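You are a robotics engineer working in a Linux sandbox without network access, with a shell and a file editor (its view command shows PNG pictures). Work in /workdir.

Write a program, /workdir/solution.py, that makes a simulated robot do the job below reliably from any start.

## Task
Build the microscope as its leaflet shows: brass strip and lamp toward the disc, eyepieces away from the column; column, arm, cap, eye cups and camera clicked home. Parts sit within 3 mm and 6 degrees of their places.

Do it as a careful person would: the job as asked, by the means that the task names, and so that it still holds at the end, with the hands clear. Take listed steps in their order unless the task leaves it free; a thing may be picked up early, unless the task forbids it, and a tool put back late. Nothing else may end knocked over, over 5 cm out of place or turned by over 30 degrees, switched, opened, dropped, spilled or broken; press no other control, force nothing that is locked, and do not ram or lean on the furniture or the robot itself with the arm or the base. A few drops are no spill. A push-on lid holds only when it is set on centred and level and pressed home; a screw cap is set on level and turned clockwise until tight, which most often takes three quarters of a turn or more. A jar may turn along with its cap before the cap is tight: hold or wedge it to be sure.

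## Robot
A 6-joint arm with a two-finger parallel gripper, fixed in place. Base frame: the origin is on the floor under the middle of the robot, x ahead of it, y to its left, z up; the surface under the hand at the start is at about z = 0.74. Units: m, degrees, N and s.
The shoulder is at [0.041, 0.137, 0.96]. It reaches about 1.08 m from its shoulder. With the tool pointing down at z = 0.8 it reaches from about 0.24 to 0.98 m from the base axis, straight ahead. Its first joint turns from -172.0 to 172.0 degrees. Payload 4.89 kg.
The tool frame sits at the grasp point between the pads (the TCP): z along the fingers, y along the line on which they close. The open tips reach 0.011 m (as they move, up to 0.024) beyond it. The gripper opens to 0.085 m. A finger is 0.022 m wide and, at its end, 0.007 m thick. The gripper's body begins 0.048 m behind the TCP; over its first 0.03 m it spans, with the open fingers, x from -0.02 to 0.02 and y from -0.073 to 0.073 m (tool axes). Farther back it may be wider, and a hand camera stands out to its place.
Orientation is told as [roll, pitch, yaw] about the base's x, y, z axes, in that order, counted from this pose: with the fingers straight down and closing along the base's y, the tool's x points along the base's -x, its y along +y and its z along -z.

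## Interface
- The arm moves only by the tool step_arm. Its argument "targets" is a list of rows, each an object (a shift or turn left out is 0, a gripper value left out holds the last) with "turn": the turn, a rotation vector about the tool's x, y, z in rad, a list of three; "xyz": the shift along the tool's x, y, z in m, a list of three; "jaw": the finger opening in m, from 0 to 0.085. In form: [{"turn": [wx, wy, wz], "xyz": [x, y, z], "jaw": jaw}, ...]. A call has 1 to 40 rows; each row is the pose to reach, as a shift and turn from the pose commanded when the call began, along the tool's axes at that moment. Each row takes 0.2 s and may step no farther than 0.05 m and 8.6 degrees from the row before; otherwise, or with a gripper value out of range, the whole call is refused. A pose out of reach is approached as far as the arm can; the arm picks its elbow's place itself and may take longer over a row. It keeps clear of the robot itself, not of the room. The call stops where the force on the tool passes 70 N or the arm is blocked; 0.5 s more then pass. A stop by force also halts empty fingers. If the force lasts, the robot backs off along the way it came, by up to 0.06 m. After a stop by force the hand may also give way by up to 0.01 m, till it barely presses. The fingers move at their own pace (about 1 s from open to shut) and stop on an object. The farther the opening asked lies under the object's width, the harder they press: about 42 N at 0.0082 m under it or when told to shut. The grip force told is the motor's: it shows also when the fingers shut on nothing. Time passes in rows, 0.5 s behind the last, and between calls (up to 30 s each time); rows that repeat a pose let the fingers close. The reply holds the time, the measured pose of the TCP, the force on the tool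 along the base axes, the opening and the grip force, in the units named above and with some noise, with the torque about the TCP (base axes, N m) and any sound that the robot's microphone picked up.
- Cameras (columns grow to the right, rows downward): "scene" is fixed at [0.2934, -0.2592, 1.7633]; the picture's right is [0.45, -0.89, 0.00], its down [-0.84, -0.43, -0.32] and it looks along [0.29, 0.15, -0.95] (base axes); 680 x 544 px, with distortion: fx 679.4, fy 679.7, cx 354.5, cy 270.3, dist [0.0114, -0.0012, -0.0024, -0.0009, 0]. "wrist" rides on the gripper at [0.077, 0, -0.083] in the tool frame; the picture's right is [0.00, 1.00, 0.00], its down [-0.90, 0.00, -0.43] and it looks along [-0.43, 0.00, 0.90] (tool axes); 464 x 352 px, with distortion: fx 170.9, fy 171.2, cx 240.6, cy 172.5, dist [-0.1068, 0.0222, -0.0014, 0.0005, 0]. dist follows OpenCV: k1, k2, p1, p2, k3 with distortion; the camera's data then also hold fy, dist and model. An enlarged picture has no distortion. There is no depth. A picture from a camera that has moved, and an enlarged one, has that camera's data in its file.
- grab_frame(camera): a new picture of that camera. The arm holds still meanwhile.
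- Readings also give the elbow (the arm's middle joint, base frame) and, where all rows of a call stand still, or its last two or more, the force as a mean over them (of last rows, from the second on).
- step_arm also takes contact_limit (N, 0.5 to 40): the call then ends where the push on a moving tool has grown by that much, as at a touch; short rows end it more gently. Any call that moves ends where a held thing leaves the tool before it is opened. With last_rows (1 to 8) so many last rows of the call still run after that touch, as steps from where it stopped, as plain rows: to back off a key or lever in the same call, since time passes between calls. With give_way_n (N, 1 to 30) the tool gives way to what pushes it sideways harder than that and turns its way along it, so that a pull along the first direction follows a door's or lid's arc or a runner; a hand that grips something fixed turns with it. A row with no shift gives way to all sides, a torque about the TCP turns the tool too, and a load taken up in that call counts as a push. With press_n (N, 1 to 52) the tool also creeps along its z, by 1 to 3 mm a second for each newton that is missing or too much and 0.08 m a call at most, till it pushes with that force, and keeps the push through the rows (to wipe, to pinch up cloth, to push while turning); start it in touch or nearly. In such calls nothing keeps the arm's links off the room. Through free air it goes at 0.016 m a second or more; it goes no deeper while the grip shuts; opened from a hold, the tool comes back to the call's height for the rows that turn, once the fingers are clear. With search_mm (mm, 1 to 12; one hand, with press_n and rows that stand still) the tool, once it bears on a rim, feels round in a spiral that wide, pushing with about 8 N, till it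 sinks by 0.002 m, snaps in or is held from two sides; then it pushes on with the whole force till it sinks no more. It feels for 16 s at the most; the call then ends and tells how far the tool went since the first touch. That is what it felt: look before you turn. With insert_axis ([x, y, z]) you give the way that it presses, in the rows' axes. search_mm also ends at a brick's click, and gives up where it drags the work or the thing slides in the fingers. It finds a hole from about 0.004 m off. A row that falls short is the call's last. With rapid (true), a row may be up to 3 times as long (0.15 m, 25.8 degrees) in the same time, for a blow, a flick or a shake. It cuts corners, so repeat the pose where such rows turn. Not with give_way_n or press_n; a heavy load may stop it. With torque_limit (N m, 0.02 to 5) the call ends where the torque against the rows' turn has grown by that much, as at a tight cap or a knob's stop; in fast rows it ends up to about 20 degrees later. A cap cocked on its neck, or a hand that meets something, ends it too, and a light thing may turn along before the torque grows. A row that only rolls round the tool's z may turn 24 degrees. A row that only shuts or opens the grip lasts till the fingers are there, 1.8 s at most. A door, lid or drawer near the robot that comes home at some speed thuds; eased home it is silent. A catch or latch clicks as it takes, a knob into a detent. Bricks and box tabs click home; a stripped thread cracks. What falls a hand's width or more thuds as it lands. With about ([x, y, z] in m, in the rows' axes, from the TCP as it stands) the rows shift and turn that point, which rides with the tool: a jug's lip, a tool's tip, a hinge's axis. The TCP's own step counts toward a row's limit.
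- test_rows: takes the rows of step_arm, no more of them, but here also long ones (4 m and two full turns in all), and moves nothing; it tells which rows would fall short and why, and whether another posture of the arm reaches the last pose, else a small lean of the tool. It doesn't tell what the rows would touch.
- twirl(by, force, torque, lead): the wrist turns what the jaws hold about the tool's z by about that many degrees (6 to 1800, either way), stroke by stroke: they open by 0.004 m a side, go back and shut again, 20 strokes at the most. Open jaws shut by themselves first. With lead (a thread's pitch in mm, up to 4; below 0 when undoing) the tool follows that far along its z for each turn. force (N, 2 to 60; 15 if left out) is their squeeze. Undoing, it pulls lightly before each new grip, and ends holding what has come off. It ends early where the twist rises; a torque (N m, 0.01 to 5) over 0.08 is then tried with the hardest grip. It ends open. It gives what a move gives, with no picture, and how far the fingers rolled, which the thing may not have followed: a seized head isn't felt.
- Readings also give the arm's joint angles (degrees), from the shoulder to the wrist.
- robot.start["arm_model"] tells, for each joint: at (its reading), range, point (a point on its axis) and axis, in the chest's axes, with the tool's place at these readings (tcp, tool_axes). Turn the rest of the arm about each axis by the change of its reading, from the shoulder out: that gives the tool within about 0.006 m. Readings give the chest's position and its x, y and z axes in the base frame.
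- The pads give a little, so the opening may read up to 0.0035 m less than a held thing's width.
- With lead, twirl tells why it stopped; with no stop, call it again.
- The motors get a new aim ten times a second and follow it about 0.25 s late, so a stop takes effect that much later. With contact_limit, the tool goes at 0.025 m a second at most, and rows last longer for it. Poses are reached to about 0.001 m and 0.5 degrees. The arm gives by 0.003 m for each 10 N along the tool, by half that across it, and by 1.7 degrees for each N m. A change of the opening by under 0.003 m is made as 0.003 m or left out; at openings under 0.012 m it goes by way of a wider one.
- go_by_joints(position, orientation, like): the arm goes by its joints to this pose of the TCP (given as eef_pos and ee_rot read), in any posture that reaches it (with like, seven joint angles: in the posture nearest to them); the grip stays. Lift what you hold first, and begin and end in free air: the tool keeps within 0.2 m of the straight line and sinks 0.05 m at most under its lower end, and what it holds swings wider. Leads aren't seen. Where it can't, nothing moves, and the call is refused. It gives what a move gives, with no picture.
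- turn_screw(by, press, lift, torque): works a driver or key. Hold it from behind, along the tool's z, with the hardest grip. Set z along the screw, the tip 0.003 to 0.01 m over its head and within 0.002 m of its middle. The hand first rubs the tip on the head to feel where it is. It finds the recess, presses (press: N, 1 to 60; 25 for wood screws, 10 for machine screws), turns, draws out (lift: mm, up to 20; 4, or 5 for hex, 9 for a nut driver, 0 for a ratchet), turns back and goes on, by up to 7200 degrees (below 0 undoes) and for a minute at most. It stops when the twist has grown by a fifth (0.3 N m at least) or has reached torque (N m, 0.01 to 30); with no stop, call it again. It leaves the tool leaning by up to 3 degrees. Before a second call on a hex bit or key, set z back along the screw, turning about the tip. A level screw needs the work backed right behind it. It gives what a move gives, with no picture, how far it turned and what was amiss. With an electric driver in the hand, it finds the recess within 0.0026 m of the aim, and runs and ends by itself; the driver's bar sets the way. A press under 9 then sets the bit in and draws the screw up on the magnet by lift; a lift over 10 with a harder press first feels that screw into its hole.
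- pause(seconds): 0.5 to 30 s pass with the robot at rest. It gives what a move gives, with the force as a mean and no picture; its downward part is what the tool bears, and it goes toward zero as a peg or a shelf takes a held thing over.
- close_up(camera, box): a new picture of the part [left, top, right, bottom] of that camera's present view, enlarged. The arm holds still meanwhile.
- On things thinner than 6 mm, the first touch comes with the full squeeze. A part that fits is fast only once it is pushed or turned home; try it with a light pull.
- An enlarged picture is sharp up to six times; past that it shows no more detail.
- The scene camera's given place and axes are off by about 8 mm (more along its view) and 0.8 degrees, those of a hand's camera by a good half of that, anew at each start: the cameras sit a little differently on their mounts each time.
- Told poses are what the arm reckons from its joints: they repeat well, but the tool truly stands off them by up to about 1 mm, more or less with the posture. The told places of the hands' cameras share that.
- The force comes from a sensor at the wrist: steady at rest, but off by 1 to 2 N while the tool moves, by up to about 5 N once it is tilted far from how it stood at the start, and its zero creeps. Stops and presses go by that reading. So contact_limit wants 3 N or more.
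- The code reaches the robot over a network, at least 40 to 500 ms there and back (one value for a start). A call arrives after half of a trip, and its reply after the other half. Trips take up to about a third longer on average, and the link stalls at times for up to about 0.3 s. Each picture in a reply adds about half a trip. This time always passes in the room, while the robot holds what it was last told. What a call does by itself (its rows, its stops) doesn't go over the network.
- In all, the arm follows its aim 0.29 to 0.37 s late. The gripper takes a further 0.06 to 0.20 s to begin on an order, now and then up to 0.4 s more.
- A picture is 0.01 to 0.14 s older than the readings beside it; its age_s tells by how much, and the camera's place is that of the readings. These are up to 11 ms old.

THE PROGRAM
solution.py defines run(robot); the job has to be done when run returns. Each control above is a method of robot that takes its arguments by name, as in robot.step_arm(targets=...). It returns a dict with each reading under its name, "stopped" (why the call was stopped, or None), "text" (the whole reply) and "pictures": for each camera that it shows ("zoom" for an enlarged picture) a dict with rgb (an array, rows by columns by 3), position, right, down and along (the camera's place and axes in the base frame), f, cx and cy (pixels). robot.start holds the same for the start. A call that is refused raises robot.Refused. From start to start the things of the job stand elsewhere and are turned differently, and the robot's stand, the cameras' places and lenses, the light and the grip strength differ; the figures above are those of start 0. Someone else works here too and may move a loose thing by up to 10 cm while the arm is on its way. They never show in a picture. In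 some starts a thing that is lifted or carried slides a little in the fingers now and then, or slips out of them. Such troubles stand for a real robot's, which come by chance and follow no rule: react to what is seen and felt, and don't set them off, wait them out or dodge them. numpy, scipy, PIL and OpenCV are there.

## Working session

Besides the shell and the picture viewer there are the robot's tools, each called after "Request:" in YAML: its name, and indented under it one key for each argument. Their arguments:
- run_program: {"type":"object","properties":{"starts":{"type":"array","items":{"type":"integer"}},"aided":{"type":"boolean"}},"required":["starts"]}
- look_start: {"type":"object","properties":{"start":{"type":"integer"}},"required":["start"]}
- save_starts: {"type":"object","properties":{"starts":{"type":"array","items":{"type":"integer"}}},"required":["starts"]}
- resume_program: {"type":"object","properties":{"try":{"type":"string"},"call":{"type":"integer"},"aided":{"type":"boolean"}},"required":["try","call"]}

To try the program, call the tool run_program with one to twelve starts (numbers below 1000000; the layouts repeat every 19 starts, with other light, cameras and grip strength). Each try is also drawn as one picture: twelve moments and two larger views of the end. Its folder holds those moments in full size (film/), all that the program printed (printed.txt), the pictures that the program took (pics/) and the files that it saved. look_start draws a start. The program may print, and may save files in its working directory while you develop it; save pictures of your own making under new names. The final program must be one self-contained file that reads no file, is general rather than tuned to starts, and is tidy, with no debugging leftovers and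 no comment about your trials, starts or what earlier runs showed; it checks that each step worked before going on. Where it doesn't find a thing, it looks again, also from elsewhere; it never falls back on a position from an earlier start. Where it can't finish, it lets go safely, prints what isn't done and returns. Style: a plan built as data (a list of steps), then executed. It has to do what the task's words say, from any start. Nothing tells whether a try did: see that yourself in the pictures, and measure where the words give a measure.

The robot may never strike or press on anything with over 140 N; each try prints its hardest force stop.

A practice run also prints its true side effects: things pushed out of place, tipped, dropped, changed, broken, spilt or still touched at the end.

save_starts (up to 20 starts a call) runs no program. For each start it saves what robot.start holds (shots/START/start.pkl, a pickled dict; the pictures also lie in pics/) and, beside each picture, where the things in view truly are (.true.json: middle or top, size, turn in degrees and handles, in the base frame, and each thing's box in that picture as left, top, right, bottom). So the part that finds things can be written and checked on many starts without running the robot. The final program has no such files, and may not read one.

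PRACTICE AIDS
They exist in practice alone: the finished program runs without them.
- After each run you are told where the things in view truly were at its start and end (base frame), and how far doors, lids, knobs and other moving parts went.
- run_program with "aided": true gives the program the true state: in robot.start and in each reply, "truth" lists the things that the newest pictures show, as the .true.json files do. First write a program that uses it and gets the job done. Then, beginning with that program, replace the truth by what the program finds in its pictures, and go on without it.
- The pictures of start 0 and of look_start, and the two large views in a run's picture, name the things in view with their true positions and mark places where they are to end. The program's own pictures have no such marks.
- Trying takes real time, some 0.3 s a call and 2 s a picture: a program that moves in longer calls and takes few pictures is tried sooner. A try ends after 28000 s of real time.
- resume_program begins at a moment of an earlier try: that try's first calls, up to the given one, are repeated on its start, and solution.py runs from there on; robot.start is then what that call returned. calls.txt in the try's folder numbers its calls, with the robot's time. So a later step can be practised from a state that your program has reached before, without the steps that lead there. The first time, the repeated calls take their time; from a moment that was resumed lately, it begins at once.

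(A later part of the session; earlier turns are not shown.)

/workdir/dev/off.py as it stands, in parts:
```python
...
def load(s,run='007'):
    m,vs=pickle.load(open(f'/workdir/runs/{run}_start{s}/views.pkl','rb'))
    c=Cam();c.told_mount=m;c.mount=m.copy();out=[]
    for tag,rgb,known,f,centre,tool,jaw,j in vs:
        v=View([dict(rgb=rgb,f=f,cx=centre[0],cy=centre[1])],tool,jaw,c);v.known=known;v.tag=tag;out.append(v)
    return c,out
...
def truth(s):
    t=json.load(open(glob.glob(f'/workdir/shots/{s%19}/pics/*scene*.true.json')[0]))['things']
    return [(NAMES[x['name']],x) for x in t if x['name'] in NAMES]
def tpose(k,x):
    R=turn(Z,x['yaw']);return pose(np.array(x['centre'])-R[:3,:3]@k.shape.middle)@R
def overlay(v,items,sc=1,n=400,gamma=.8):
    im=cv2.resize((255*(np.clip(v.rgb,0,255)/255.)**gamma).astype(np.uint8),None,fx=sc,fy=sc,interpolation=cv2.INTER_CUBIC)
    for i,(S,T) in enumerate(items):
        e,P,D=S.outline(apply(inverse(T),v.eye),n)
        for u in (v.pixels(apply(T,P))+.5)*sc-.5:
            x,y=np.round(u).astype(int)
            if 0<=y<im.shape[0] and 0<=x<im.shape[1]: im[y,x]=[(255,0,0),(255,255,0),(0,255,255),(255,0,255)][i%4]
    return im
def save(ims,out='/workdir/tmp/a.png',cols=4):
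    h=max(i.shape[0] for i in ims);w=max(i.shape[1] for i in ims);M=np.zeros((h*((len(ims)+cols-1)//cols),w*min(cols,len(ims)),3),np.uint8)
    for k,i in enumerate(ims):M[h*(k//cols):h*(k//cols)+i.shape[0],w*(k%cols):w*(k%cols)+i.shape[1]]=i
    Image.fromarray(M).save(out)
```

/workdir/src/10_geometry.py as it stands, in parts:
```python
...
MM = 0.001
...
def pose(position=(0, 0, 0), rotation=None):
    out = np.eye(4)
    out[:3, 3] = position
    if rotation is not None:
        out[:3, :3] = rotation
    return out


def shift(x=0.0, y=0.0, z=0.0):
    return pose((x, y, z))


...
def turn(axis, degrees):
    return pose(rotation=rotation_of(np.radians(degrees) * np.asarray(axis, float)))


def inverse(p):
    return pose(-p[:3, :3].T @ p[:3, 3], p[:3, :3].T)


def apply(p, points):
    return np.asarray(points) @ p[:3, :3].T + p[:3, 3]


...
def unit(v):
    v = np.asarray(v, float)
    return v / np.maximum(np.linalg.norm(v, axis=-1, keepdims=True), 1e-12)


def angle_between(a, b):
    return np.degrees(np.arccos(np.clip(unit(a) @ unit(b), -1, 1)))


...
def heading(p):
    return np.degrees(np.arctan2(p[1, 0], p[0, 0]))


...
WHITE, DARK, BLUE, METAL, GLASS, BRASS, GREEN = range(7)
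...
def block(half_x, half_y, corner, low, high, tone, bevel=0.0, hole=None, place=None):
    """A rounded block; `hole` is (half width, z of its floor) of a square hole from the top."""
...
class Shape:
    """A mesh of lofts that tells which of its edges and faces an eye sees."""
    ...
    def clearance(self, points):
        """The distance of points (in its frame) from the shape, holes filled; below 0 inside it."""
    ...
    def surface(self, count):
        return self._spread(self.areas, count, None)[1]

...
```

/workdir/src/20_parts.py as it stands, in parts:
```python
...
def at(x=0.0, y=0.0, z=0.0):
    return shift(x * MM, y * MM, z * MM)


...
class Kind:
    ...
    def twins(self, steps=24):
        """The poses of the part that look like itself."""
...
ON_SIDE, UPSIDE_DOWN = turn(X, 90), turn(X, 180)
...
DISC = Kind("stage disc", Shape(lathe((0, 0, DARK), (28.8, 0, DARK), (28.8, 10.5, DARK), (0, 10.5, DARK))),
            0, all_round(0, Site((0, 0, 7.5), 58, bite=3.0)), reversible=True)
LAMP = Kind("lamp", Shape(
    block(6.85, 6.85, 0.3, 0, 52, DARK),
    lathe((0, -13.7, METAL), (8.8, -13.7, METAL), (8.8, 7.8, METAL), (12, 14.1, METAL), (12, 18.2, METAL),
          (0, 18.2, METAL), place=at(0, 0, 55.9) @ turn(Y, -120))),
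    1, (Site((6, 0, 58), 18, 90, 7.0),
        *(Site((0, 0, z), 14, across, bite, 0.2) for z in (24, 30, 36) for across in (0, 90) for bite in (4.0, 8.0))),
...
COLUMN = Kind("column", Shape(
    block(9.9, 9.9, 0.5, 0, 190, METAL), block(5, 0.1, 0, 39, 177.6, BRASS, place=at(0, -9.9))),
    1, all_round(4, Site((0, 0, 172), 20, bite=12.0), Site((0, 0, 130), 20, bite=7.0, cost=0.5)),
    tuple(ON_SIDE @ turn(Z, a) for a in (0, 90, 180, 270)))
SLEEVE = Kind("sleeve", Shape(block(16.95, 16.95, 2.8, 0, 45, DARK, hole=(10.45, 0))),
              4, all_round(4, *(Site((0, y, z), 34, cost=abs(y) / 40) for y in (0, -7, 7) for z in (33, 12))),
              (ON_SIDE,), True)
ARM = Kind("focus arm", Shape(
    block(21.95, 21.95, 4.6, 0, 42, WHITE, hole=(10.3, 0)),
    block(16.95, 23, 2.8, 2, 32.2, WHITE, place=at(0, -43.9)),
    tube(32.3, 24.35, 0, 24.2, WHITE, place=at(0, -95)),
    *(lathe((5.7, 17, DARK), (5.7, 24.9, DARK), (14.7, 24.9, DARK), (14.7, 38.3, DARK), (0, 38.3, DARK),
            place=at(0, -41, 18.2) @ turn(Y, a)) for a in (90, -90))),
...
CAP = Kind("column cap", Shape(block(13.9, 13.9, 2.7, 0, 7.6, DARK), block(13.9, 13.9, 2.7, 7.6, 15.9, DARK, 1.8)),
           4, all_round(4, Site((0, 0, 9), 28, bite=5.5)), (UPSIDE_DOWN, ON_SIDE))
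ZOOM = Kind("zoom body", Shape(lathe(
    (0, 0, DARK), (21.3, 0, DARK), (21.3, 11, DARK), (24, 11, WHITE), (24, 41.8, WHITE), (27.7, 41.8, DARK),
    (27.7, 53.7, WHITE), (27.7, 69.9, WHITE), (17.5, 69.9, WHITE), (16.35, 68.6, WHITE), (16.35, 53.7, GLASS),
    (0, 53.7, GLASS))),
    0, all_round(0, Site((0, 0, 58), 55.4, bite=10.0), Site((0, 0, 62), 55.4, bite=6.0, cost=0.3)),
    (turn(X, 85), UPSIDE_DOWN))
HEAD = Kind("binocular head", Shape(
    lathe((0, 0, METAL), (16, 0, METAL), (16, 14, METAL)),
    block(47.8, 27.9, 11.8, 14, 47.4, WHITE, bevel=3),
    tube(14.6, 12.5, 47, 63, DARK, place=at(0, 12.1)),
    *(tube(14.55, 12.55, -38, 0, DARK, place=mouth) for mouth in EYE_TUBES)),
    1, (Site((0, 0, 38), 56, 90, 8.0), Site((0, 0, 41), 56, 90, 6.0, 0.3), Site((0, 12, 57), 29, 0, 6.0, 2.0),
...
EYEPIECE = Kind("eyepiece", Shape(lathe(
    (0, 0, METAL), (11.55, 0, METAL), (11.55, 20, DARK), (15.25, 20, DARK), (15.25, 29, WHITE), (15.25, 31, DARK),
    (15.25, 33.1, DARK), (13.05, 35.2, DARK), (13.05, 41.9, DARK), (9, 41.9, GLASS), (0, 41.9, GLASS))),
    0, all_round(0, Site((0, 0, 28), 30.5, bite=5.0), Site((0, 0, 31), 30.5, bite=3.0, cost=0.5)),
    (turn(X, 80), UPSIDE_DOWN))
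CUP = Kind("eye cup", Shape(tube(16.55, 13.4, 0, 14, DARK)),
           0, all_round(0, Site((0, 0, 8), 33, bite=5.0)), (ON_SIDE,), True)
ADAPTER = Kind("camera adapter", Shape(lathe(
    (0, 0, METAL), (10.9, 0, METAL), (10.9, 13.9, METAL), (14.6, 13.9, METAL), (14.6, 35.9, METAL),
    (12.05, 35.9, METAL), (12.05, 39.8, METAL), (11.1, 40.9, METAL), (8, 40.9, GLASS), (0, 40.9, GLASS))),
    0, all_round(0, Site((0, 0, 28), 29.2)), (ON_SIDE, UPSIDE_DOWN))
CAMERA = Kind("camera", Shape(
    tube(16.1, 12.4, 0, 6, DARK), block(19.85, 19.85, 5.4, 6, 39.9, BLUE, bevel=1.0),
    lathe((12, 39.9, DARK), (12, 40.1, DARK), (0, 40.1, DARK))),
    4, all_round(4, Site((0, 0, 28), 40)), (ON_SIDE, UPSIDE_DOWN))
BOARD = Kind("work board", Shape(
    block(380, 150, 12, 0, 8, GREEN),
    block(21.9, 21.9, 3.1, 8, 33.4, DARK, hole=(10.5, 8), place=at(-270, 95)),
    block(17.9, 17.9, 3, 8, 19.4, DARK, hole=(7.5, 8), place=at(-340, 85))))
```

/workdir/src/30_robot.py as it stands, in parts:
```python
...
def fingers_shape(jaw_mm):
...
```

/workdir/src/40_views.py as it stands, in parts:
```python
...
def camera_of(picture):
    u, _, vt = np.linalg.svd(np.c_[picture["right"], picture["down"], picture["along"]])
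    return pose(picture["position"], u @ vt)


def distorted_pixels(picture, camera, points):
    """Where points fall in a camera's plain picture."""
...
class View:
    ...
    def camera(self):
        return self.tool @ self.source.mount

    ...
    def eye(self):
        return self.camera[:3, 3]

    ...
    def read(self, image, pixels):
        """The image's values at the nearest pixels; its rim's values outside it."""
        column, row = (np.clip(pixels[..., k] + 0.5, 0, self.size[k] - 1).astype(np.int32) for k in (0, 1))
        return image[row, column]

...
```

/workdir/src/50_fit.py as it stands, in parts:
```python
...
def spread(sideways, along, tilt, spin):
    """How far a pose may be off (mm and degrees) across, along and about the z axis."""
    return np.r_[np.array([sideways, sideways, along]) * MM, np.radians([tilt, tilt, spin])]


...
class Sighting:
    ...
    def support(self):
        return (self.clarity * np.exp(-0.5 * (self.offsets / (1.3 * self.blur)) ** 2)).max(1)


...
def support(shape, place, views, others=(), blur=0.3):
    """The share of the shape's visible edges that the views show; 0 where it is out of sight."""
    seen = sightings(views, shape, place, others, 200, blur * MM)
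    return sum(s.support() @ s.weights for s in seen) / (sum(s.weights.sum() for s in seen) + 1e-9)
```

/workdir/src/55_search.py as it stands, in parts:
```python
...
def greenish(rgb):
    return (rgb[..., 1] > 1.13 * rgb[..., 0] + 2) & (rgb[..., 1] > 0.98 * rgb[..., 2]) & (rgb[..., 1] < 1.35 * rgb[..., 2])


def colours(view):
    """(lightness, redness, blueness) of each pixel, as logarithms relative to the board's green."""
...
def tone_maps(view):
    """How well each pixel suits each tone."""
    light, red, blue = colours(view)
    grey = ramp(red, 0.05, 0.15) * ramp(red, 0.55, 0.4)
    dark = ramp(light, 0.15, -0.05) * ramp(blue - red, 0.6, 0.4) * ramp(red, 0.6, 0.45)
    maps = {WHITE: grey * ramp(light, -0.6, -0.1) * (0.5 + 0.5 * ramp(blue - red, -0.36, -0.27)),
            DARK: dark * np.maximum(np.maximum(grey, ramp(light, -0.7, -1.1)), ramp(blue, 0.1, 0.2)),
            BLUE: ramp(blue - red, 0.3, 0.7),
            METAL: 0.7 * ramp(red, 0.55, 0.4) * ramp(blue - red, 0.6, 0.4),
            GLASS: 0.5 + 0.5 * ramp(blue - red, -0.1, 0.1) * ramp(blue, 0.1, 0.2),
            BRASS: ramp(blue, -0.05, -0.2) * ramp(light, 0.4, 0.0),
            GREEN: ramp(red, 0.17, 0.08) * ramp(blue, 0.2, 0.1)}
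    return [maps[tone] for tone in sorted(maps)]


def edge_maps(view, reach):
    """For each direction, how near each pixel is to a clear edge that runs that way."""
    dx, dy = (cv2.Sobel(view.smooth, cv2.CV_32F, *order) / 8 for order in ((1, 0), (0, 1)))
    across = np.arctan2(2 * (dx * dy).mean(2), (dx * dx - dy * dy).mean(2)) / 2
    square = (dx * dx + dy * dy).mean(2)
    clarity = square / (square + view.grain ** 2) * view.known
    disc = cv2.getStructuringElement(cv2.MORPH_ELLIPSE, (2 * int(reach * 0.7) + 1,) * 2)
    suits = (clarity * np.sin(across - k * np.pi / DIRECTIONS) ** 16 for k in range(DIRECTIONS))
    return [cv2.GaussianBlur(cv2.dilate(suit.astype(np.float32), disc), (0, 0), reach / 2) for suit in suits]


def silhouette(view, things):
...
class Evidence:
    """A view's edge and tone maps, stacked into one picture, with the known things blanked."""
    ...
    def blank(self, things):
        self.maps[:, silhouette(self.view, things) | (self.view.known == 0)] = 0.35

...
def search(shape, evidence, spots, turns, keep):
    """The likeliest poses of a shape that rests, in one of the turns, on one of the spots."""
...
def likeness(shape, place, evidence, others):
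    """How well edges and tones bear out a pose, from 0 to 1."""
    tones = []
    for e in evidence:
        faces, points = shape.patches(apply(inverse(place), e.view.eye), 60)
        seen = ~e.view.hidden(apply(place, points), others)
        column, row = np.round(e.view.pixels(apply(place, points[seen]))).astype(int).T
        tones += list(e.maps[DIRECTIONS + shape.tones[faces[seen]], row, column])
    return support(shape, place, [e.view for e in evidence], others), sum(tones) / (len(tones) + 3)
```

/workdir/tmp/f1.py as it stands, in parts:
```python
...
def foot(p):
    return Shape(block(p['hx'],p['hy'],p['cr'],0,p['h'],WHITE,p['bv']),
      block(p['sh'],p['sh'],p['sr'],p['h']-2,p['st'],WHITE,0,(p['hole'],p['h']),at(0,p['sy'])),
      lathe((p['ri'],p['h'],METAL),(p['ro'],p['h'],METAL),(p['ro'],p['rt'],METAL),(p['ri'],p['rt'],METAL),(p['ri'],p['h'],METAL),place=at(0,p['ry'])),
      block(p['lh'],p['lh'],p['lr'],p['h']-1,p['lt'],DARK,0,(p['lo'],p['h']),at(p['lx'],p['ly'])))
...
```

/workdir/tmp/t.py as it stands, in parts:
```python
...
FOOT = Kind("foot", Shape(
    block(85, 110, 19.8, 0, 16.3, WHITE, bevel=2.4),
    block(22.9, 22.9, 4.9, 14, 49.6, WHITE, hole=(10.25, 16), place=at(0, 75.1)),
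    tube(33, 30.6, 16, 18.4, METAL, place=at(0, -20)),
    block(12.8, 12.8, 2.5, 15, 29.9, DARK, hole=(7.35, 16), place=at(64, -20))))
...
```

View /workdir/tmp/a.png

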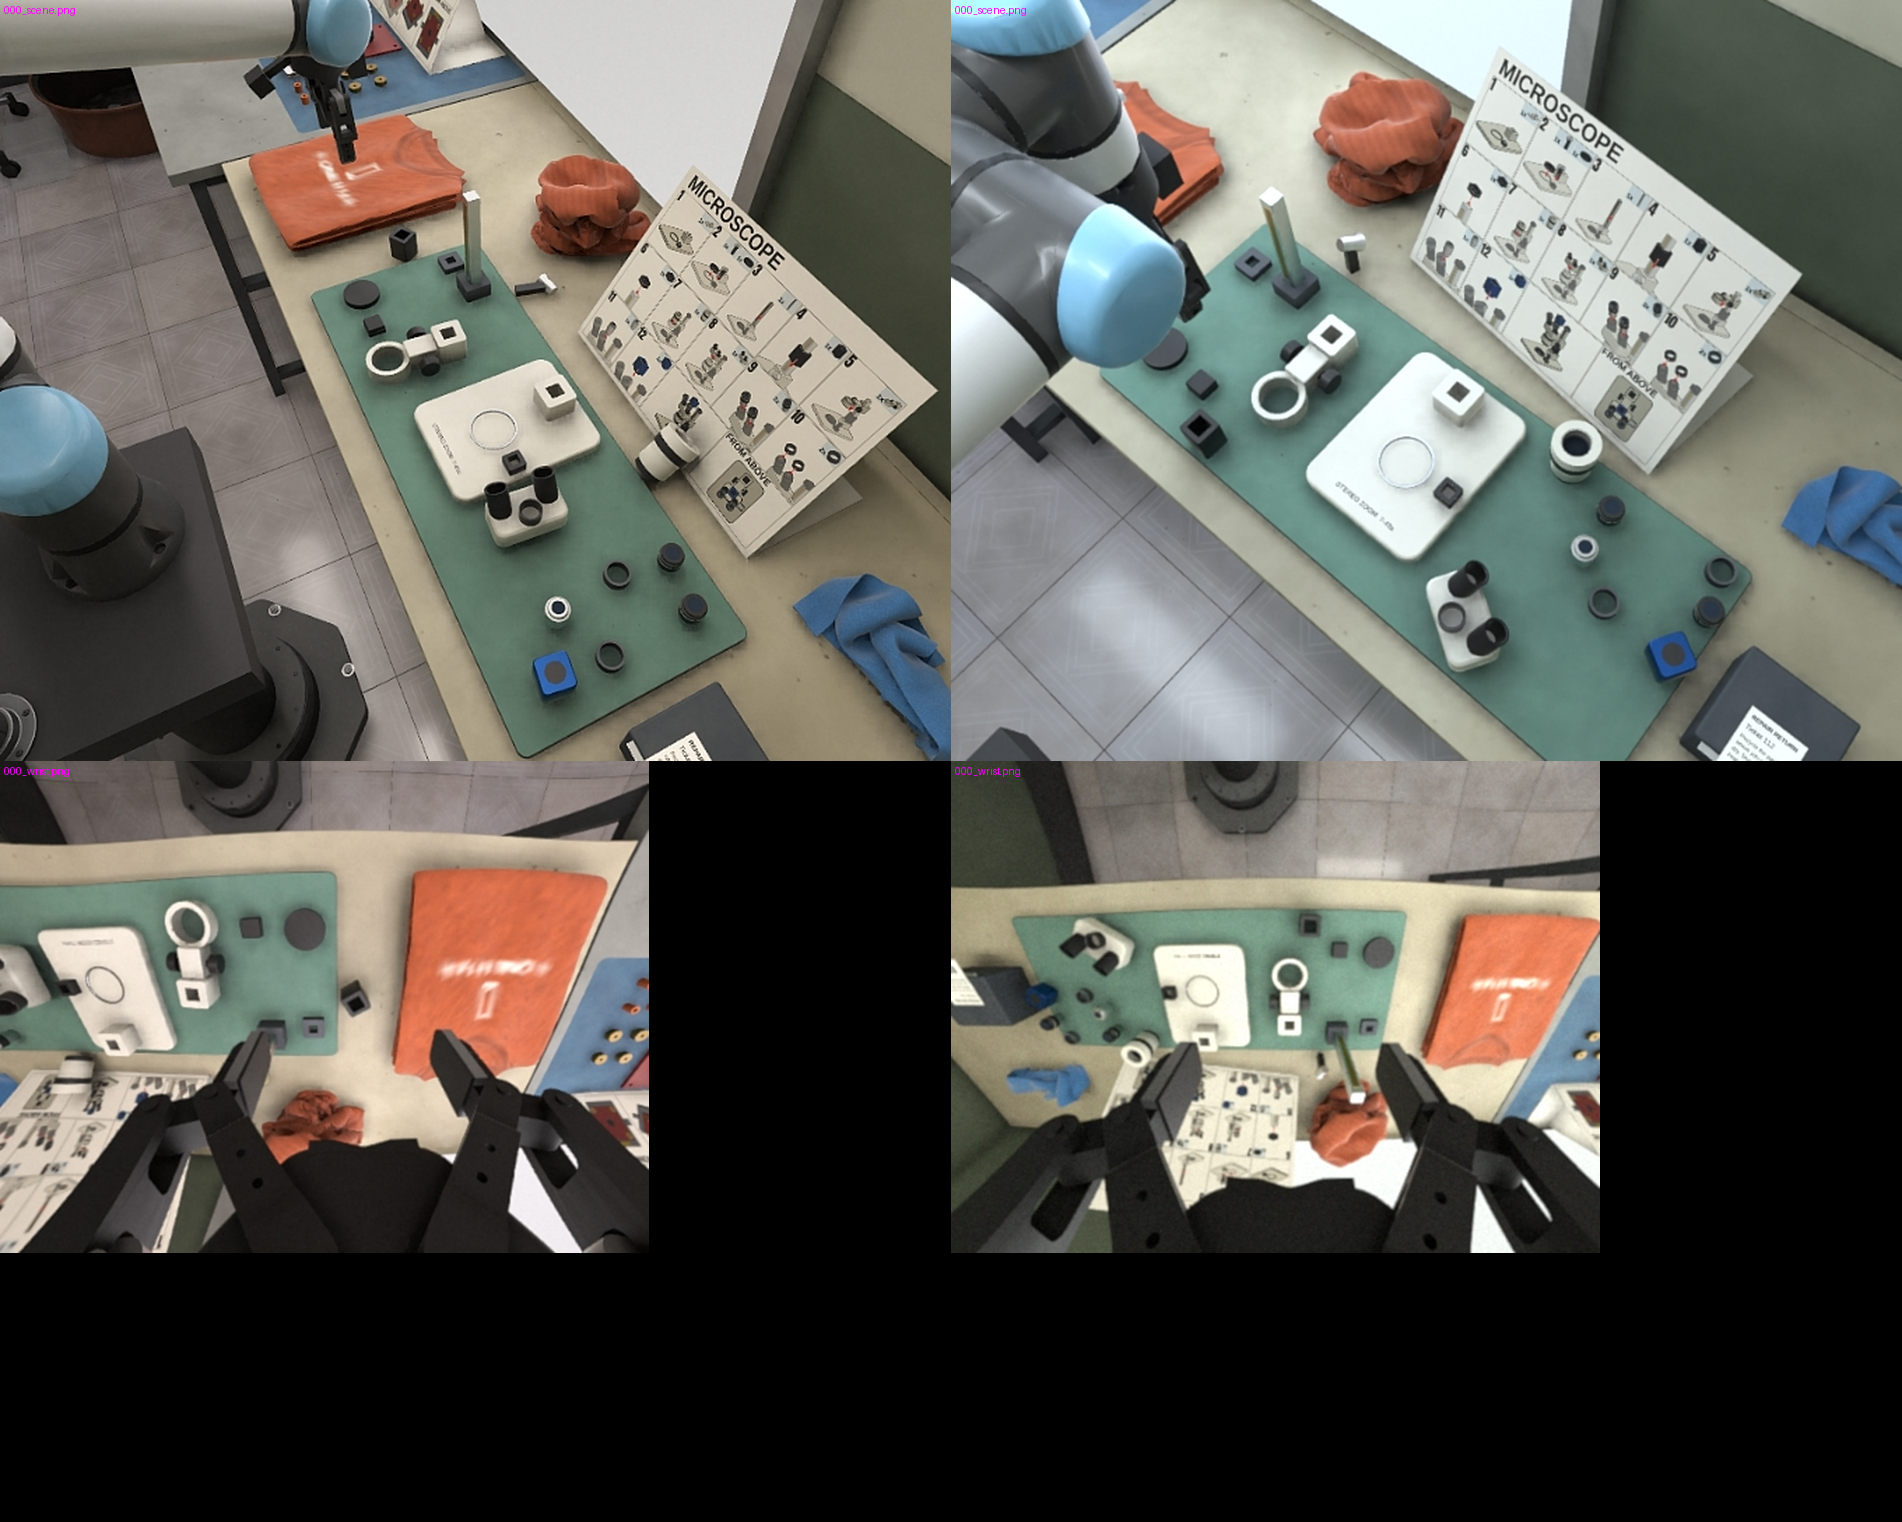

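```bash
cd /workdir && cat > tmp/l1.py <<'E'
exec(open('/workdir/dev/off.py').read())
from scipy.optimize import least_squares
for s,px,off in((14,[(692,165),(938,390),(748,557),(578,335),(862,497)],0),(12,[(1499,45),(1803,274),(1651,474),(1409,258),(1754,375)],951)):
    p=pickle.load(open(f'shots/{s}/start.pkl','rb'))['pictures']['scene'];C=camera_of(p)
    uv=(np.array(px,float)-(off,0))/1.4
    def f(x):
        T=pose((x[0],x[1],.74))@turn(Z,x[2]);w,l,a,b=x[3:]
        P=np.array([(-w/2,l*np.sin(a),l*np.cos(a)),(w/2,l*np.sin(a),l*np.cos(a)),(w/2,0,0),(-w/2,0,0),(w/2,b,0)])
        return (distorted_pixels(p,C,apply(T,P))-uv).ravel()
    r=least_squares(f,[.75,-.1,-90,.4,.3,.4,.1]);print(s,r.x.round(4).tolist(),np.degrees(r.x[5]),np.abs(r.fun).max())
c,vs=load(14);tr=truth(14);T=fit(FOOT.shape,tpose(*tr[0]),spread(5,1,.1,3),vs,blurs=(12,8,5,3,2,1,.5,0,0),count=400,calibrate=True)
v=vs[2]
for u in((280,1168-640),(680,1166-640)):
    d=v.camera[:3,:3]@np.r_[(np.array(u)-v.centre)/v.f,1];print((v.eye+d*(.741-v.eye[2])/d[2])*1000)
p=pickle.load(open(f'shots/14/start.pkl','rb'));print(p.keys());print(p['pictures']['scene'].keys());print(p['text'][:1500])
E
python3 tmp/l1.py
```

```text
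14 [0.7325, -0.1204, -88.8442, 0.4129, 0.3033, 0.5059, 0.1886] 28.987317823809704 0.6414473885963616
12 [0.8472, 0.005, -96.3883, 0.4218, 0.305, 0.5019, 0.1936] 28.75428459513907 0.6502804693870985
[ 737.41 -329.03  741.  ]
[741.52  94.43 741.  ]
dict_keys(['stopped', 'text', 'time', 'eef_pos', 'ee_rot', 'force', 'wrist_torque', 'width', 'finger_force', 'joint angles', 'elbow', 'chest position', 'chest axes', 'pictures', 'arm_model'])
dict_keys(['position', 'right', 'down', 'along', 'f', 'cx', 'cy', 'fy', 'dist', 'model', 'age_s', 'rgb'])
time: 0.0
eef_pos: [0.4807, 0.3558, 1.007]
ee_rot: [0.0, 0.0, 0.1]
force: [0.0, 0.0, 0.0]
wrist_torque: [0.0, 0.0, 0.0]
width: 0.0853
finger_force: 0.1
joint angles: [26.1, 8.8, 0.0, 100.7, 109.5, 90.0, 26.1]
elbow: [0.1149, 0.0351, 1.3801]
chest position: [-0.0, -0.0, 0.9601]
chest axes: [[1.0, 0.0004, 0.0], [-0.0004, 1.0, 0.0], [0.0, 0.0, 1.0]]
```

```bash
cd /workdir && cat >> src/20_parts.py <<'E'
COLUMN_HOLDER = at(-270, 95, 8)
LEAFLET, LEAFLET_HEM = (Shape(block(212, 1.5, 0, 0, length, WHITE, place=turn(X, -30))) for length in (307, 50))
TABLE, BOARD_TOP = 0.740, 0.748
E
cat > src/58_scene.py <<'E'


# ---------------------------------------------------------------------------
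# What stands on the table
# ---------------------------------------------------------------------------

LOOSE_KINDS = (HEAD, ARM, COLUMN, ZOOM, CAMERA, DISC, SLEEVE, EYEPIECE, EYEPIECE, CUP, CUP, CAP, LAMP, ADAPTER)
CLUTTER_HEIGHT = 80


@dataclass(eq=False)
class Thing:
    """A part: its pose when last seen (None: unknown), and its pose on the foot once it is built in."""
    kind: Kind
    place: np.ndarray = None
    home: np.ndarray = None

    @property
    def shape(self):
        return self.kind.shape

    @property
    def middle(self):
        return apply(self.place, self.shape.middle)


def grid(half_x, half_y, step):
    return np.mgrid[-half_x:half_x:step, -half_y:half_y:step, 0:1].transpose(1, 2, 3, 0)[:, :, 0]


def find_board(views):
    """The board's rough pose from its colour, with its y away from the robot; None if it isn't seen."""
    step, best = 0.006, (0.35, None)
    window = (round(0.3 / step), round(0.76 / step))
    for yaw in range(-180, 0, 2):
        points = apply(shift(0.6, 0, BOARD_TOP) @ turn(Z, yaw), grid(0.8, 0.6, step))
        votes = np.zeros((2, *points.shape[:2]), np.float32)
        for view in views:
            pixels = view.pixels(points)
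            seen = view.read(view.known, pixels)
            votes += seen * greenish(view.read(view.rgb, pixels)), seen
        share = cv2.blur(votes[0] / np.maximum(votes[1], 1), window, borderType=cv2.BORDER_CONSTANT)
        if share.max() > best[0]:
            best = share.max(), pose(points.reshape(-1, 3)[share.argmax()] - (BOARD_TOP - TABLE) * Z) @ turn(Z, yaw)
    return best[1]


def turns_of(kind, rests):
    """The turns in which to search for a kind."""
    step = np.clip(np.degrees(0.005 / kind.shape.radius), 7.5, 15)
    turns = []
    for rest in rests:
        sides = kind.sides if abs(rest[2, 2]) > 0.99 else 1
        angles = np.linspace(0, 360 / sides, round(360 / sides / step), endpoint=False) if sides else [0]
        turns += [turn(Z, angle) @ rest for angle in angles]
    return turns


class Scene:
    """The poses of the parts and of everything that the hand has to keep clear of."""

    def __init__(self):
        self.board = None
        self.foot = Thing(FOOT, home=pose())
        self.things = [self.foot, *(Thing(kind) for kind in LOOSE_KINDS)]
        self.leaflet = []
        self.clutter = []

    def solids(self, *but):
        """The (shape, pose) of the things that may hide others."""
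        parts = [(t.shape, t.place) for t in self.things if t.place is not None and t not in but]
        return [(BOARD.shape, self.board), *self.leaflet, *parts]

    def floor(self, points):
        """The height of what lies under the points."""
        on_board = (np.abs(apply(inverse(self.board), points)[..., :2]) < (0.38, 0.15)).all(-1)
        height = np.where(on_board, BOARD_TOP, TABLE)
        if self.foot.place is not None:
            on_foot = (np.abs(apply(inverse(self.foot.place), points)[..., :2]) < (0.085, 0.11)).all(-1)
            height = np.where(on_foot, BOARD_TOP + 0.0163, height)
        return height

    def spots(self, step, half_x=0.52, half_y=0.27):
        points = apply(self.board, grid(half_x, half_y, step).reshape(-1, 3))
        return np.c_[points[:, :2], self.floor(points)]

    def settled(self, kind, place, views, others):
        """The pose refitted as standing flat on the floor, where the views allow that."""
        place = max((place @ twin for twin in kind.twins(1)[::kind.sides or 1]), key=lambda p: p[2, 2])
        middle, tilt = apply(place, kind.shape.middle), angle_between(place[:3, 2], Z)
        if tilt < 10:
            flat = pose((*middle[:2], self.floor(middle) + kind.shape.middle[2])) @ turn(Z, heading(place))
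            flat = fit(kind.shape, flat @ pose(-kind.shape.middle), spread(2, 0.3, 0.05, 3), views, others, (1, 0.5, 0))
            if support(kind.shape, flat, views, others) > support(kind.shape, place, views, others) - 0.035:
                return flat
        if kind.sides == 0:
            level = unit(np.cross(Z, place[:3, 2]))
            place = pose(place[:3, 3], np.c_[level, np.cross(place[:3, 2], level), place[:3, 2]])
        return place

    def candidates(self, thing, guesses, evidence):
        """(quality, pose) for each guess after fitting, the best first."""
        views, others, rated = [e.view for e in evidence], self.solids(thing), []
        for guess in guesses:
            place = fit(thing.shape, guess, spread(4, 4, 8, 8), views, others, (3, 2, 1.2, 0.6, 0), count=140)
            core = apply(place, thing.shape.middle + 0.5 * (thing.shape.surface(20) - thing.shape.middle))
            clash = any((t.shape.clearance(apply(inverse(t.place), core)) < 0).mean() > 0.5 for t in self.things
                        if t is not thing and t.place is not None and t.home is None)
            rated.append((0 if clash else likeness(thing.shape, place, evidence, others), place))
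        return sorted(rated, key=lambda pair: -pair[0])

    def find(self, things, views, hints=()):
        """Searches the views for the things: first the plain cases, then tipped and doubtful ones."""
        hints = dict(hints)
        evidence = [Evidence(view, 3) for view in views]
        for e in evidence:
            e.blank([(t.shape, t.place) for t in self.things if t.place is not None])
        for tipped, least in ((False, 0.52), (False, 0.45), (True, 0.52), (None, 0.38)):
            for thing in (t for t in things if t.place is None):
                kind = thing.kind
                rests = {False: [pose()], True: kind.rests, None: [pose(), *kind.rests]}[tipped]
                rated = self.candidates(thing, hints.get(thing, ()), evidence)
                if rests and not (rated and rated[0][0] > least):
                    spots = self.spots(0.006 if kind.shape.radius > 0.05 else 0.004)
                    rated += self.candidates(thing, search(kind.shape, evidence, spots, turns_of(kind, rests), 5), evidence)
                quality, place = max(rated, key=lambda pair: pair[0], default=(0, None))
                print('   find', kind.name, tipped, [round(q, 2) for q, _ in rated[:3]])  #DEV
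                if quality > least:
                    thing.place = self.settled(kind, place, views, self.solids(thing))
                    for e in evidence:
                        e.blank([(thing.shape, thing.place)])

    def find_foot(self, views):
        """The foot's rough pose, found before the camera is calibrated; None if it isn't seen."""
        evidence = [Evidence(view, 8) for view in views]
        spots = self.spots(0.008, 0.42, 0.2)
        spots[:, 2] = BOARD_TOP
        camera, mount, rated = views[0].source, views[0].source.mount, []
        for guess in search(FOOT.shape, evidence, spots, [turn(Z, a) for a in range(0, 360, 6)], 4):
            for flip in (0, 180):
                place = fit(FOOT.shape, guess @ turn(Z, flip), spread(10, 0.5, 0.1, 5), views,
                            blurs=(10, 6, 4, 2, 1, 0), calibrate=True)
                rated.append((support(FOOT.shape, place, views), place, camera.mount))
                camera.mount = mount
        quality, place, mount = max(rated, key=lambda r: r[0])
        print('   foot', sorted([round(r[0], 2) for r in rated])[::-1])  #DEV
        if quality > 0.55:
            camera.mount = mount
            return place
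        return None

    def fit_board(self, views):
        others = [(FOOT.shape, self.foot.place)]
        places = [fit(BOARD.shape, self.board @ turn(Z, flip), spread(15, 0.2, 0.02, 3), views, others,
                      (15, 8, 4, 2, 1, 0), count=600) for flip in (0, 180)]
        self.board = max(places, key=lambda place: support(BOARD.shape, place, views, others))

    def find_leaflet(self, views):
        evidence = [Evidence(view, 5) for view in views]
        spots = apply(self.board @ shift(y=0.26), grid(0.3, 0.11, 0.006).reshape(-1, 3))
        turns = [turn(Z, heading(self.board) + angle) for angle in range(-30, 31, 2)]
        others = self.solids()
        places = [fit(LEAFLET, guess, spread(8, 0.5, 0.3, 3), views, others, (4, 2, 1, 0), count=600)
                  for guess in search(LEAFLET_HEM, evidence, spots, turns, 4)]
        print('   leaflet', [round(support(LEAFLET, p, views, others), 2) for p in places])  #DEV
        self.leaflet = [(LEAFLET, max(places, key=lambda place: support(LEAFLET, place, views, others)))]

    def find_clutter(self, views):
        """Boxes round whatever dark or coloured lies beside the board and is no part."""
        step = 0.004
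        points = apply(self.board @ shift(z=0.015), grid(0.64, 0.4, step))
        votes = np.zeros((2, *points.shape[:2]))
        for view in views:
            light, red, blue = colours(view)
            known = [*self.solids(), (fingers_shape(round(view.jaw / MM)), view.tool)]
            free = (view.known > 0) & (cv2.dilate(silhouette(view, known).astype(np.uint8), np.ones((9, 9))) == 0)
            odd = (red > 0.6) | (blue - red > 0.2) | ((light < -0.25) & (blue - red > -0.28))
            pixels = view.pixels(points)
            votes += view.read(odd & free, pixels), view.read(free, pixels)
        taken = (votes[0] > 0.7 * votes[1]) & (apply(inverse(self.board), points)[..., 1] > -0.17)
        taken = cv2.morphologyEx(taken.astype(np.uint8), cv2.MORPH_OPEN, np.ones((4, 4)))
        count, labels = cv2.connectedComponents(taken)
        self.clutter = []
        for label in range(1, count):
            if (labels == label).sum() * step ** 2 > 0.04 ** 2:
                centre, size, angle = cv2.minAreaRect((points[labels == label][:, :2] / MM).astype(np.float32))
                box = block(size[0] / 2, size[1] / 2, min(size) / 5, 0, CLUTTER_HEIGHT, DARK)
                self.clutter.append((Shape(box), pose((*np.multiply(centre, MM), TABLE)) @ turn(Z, angle)))
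E
python3 - <<'E'
p='/workdir/src/55_search.py';s=open(p).read()
s=s.replace("return support(shape, place, [e.view for e in evidence], others), sum(tones) / (len(tones) + 3)","return support(shape, place, [e.view for e in evidence], others) * sum(tones) / (len(tones) + 3)")
s=s.replace("METAL: 0.7 *","METAL: 0.85 *")
open(p,'w').write(s)
p='/workdir/src/20_parts.py';s=open(p).read()
s=s.replace("(turn(X, 85), UPSIDE_DOWN))","(turn(X, 85), turn(X, 50), UPSIDE_DOWN))")
open(p,'w').write(s)
E
cat > tmp/c3.py <<'E'
exec(open('/workdir/dev/off.py').read())
import builtins
ims=[]
for s in map(int,sys.argv[1:]):
    c,vs=load(s);tr=truth(s);t0=time.time();sc=Scene();sv=vs[:4];lines=[]
    print=lambda *a: lines.append(' '.join(map(str,a)).replace('np.float64','').replace('np.float32',''))
    sc.board=find_board(sv);b0=sc.board;t1=time.time()
    f=sc.find_foot(sv);t2=time.time()
    sc.foot.place=fit(FOOT.shape,f,spread(5,.5,.1,3),vs,blurs=(5,3,2,1,.5,0,0),count=400,calibrate=True)
    sc.fit_board(sv);sc.find_leaflet(sv);t3=time.time()
    col=[t for t in sc.things if t.kind is COLUMN][0]
    sc.find(sc.things,sv,{col:[sc.board@COLUMN_HOLDER@turn(Z,a) for a in(0,90,180,270)]});t4=time.time()
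    sc.find_clutter(sv);print=builtins.print
    print('start',s,np.diff([t0,t1,t2,t3,t4,time.time()]),'board',b0[:2,3]*1000,sc.board[:2,3]*1000,round(heading(sc.board),1),len(sc.clutter))
    print(';'.join(l.strip().replace('find ','') for l in lines))
    out=[]
    for t in sc.things:
        if t.place is None: out.append('MISSING '+t.kind.name);continue
        x=min((x for k,x in tr if k is t.kind),key=lambda x:np.linalg.norm(t.middle-x['centre']))
        d=np.linalg.norm(t.middle-x['centre'])*1000;tl=angle_between(t.place[:3,2],Z);dy=(heading(t.place)-x['yaw']+180)%360-180
        if d>1.5 or abs(tl-x['tilt'])>1 or (t.kind.sides==1 and abs(dy)>2): out.append(f"{t.kind.name} {d:.1f}mm tilt {tl:.1f}/{x['tilt']} dyaw {dy:.0f}")
    print('   ERR',out)
    for k in(0,2): ims.append(overlay(sv[k],sc.solids()+sc.clutter,n=900))
save(ims[:6],cols=2)
E
python3 tmp/c3.py 14 9 12
```

```text
start 14 [ 1.53  4.52  3.1  30.45  0.15] board [534. -22.] [536.08 -29.33] -90.0 4
foot [(0.8), (0.8), (0.54), (0.54), (0.35), (0.28), (0.27), (0.21)];leaflet [(0.34), (0.23), (0.24), (0.27)];binocular head False [(0.66), (0.3), (0.23)];focus arm False [(0.71), (0.29), (0.28)];column False [(0.64), (0.57), (0.53)];zoom body False [(0.3), (0.27), (0.26)];camera False [(0.73), (0.69), (0.26)];stage disc False [(0.82), (0.27), (0.27)];sleeve False [(0.8), (0.23), (0.22)];eyepiece False [(0.62), (0.61), (0.3)];eyepiece False [(0.61), (0.3), (0.3)];eye cup False [(0.75), (0.61), (0.36)];eye cup False [(0.61), (0.36), (0.26)];column cap False [(0.72), (0.72), (0.55)];lamp False [(0.46), (0.41), (0.39)];camera adapter False [(0.62), (0.46), (0.37)];zoom body False [(0.3), (0.27), (0.26)];lamp False [(0.46), (0.41), (0.39)];zoom body True [(0.77), (0.27), (0.27)]
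   ERR ['zoom body 1.1mm tilt 48.0/47 dyaw -25', 'lamp 466.0mm tilt 0.0/88 dyaw 91']
start 9 [ 1.42  4.48  3.24 46.76  0.2 ] board [540. -82.] [534.4  -79.66] -89.9 5
foot [(0.71), (0.71), (0.46), (0.46), (0.25), (0.23), (0.22), (0.21)];leaflet [(0.24), (0.19), (0.24), (0.32)];binocular head False [(0.68), (0.34), (0.24)];focus arm False [(0.7), (0.29), (0.23)];column False [(0.56), (0.49), (0.42)];zoom body False [(0.71), (0.28), (0.27)];camera False [(0.71), (0.7), (0.2)];stage disc False [(0.8), (0.31), (0.27)];sleeve False [(0.7), (0.69), (0.31)];eyepiece False [(0.6), (0.59), (0.3)];eyepiece False [(0.59), (0.3), (0.29)];eye cup False [(0.72), (0.68), (0.31)];eye cup False [(0.68), (0.31), (0.31)];column cap False [(0.6), (0.6), (0.33)];lamp False [(0.4), (0.38), (0.37)];camera adapter False [(0.62), (0.45), (0.4)];lamp False [(0.4), (0.38), (0.37)];lamp True [(0.67), (0.49), (0.4)]
   ERR ['foot 1.6mm tilt 0.1/0 dyaw 0', 'binocular head 2.4mm tilt 0.0/0 dyaw 0', 'column 2.0mm tilt 0.0/0 dyaw -1', 'zoom body 1.9mm tilt 2.0/2 dyaw -112', 'camera 1.6mm tilt 0.0/0 dyaw 90', 'stage disc 2.7mm tilt 1.4/0 dyaw -136', 'sleeve 2.2mm tilt 0.0/0 dyaw 180', 'eyepiece 1.6mm tilt 0.0/0 dyaw -36', 'eye cup 1.5mm tilt 0.0/0 dyaw 60', 'column cap 1.7mm tilt 0.0/0 dyaw -90', 'lamp 2.0mm tilt 95.9/95 dyaw 0', 'camera adapter 1.7mm tilt 0.0/0 dyaw -63']
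start 12 [ 1.39  4.43  2.92 17.77  0.14] board [630.  26.] [635.43  20.97] -90.0 4
foot [(0.77), (0.77), (0.52), (0.52), (0.28), (0.26), (0.24), (0.22)];leaflet [(0.3), (0.67), (0.17), (0.21)];binocular head False [(0.65), (0.31), (0.22)];focus arm False [(0.71), (0.28), (0.27)];column False [(0.58), (0.49), (0.44)];zoom body False [(0.69), (0.37), (0.28)];camera False [(0.72), (0.69), (0.25)];stage disc False [(0.8), (0.29), (0.28)];sleeve False [(0.56), (0.54), (0.32)];eyepiece False [(0.64), (0.58), (0.32)];eyepiece False [(0.58), (0.32), (0.28)];eye cup False [(0.7), (0.57), (0.33)];eye cup False [(0.57), (0.33), (0.26)];column cap False [(0.68), (0.68), (0.49)];lamp False [(0.68), (0.39), (0.39)];camera adapter False [(0.62), (0.46), (0.39)]
   ERR ['camera 2.5mm tilt 2.9/0 dyaw 180', 'column cap 1.6mm tilt 5.5/0 dyaw -180', 'lamp 1.0mm tilt 0.0/0 dyaw -3']
```

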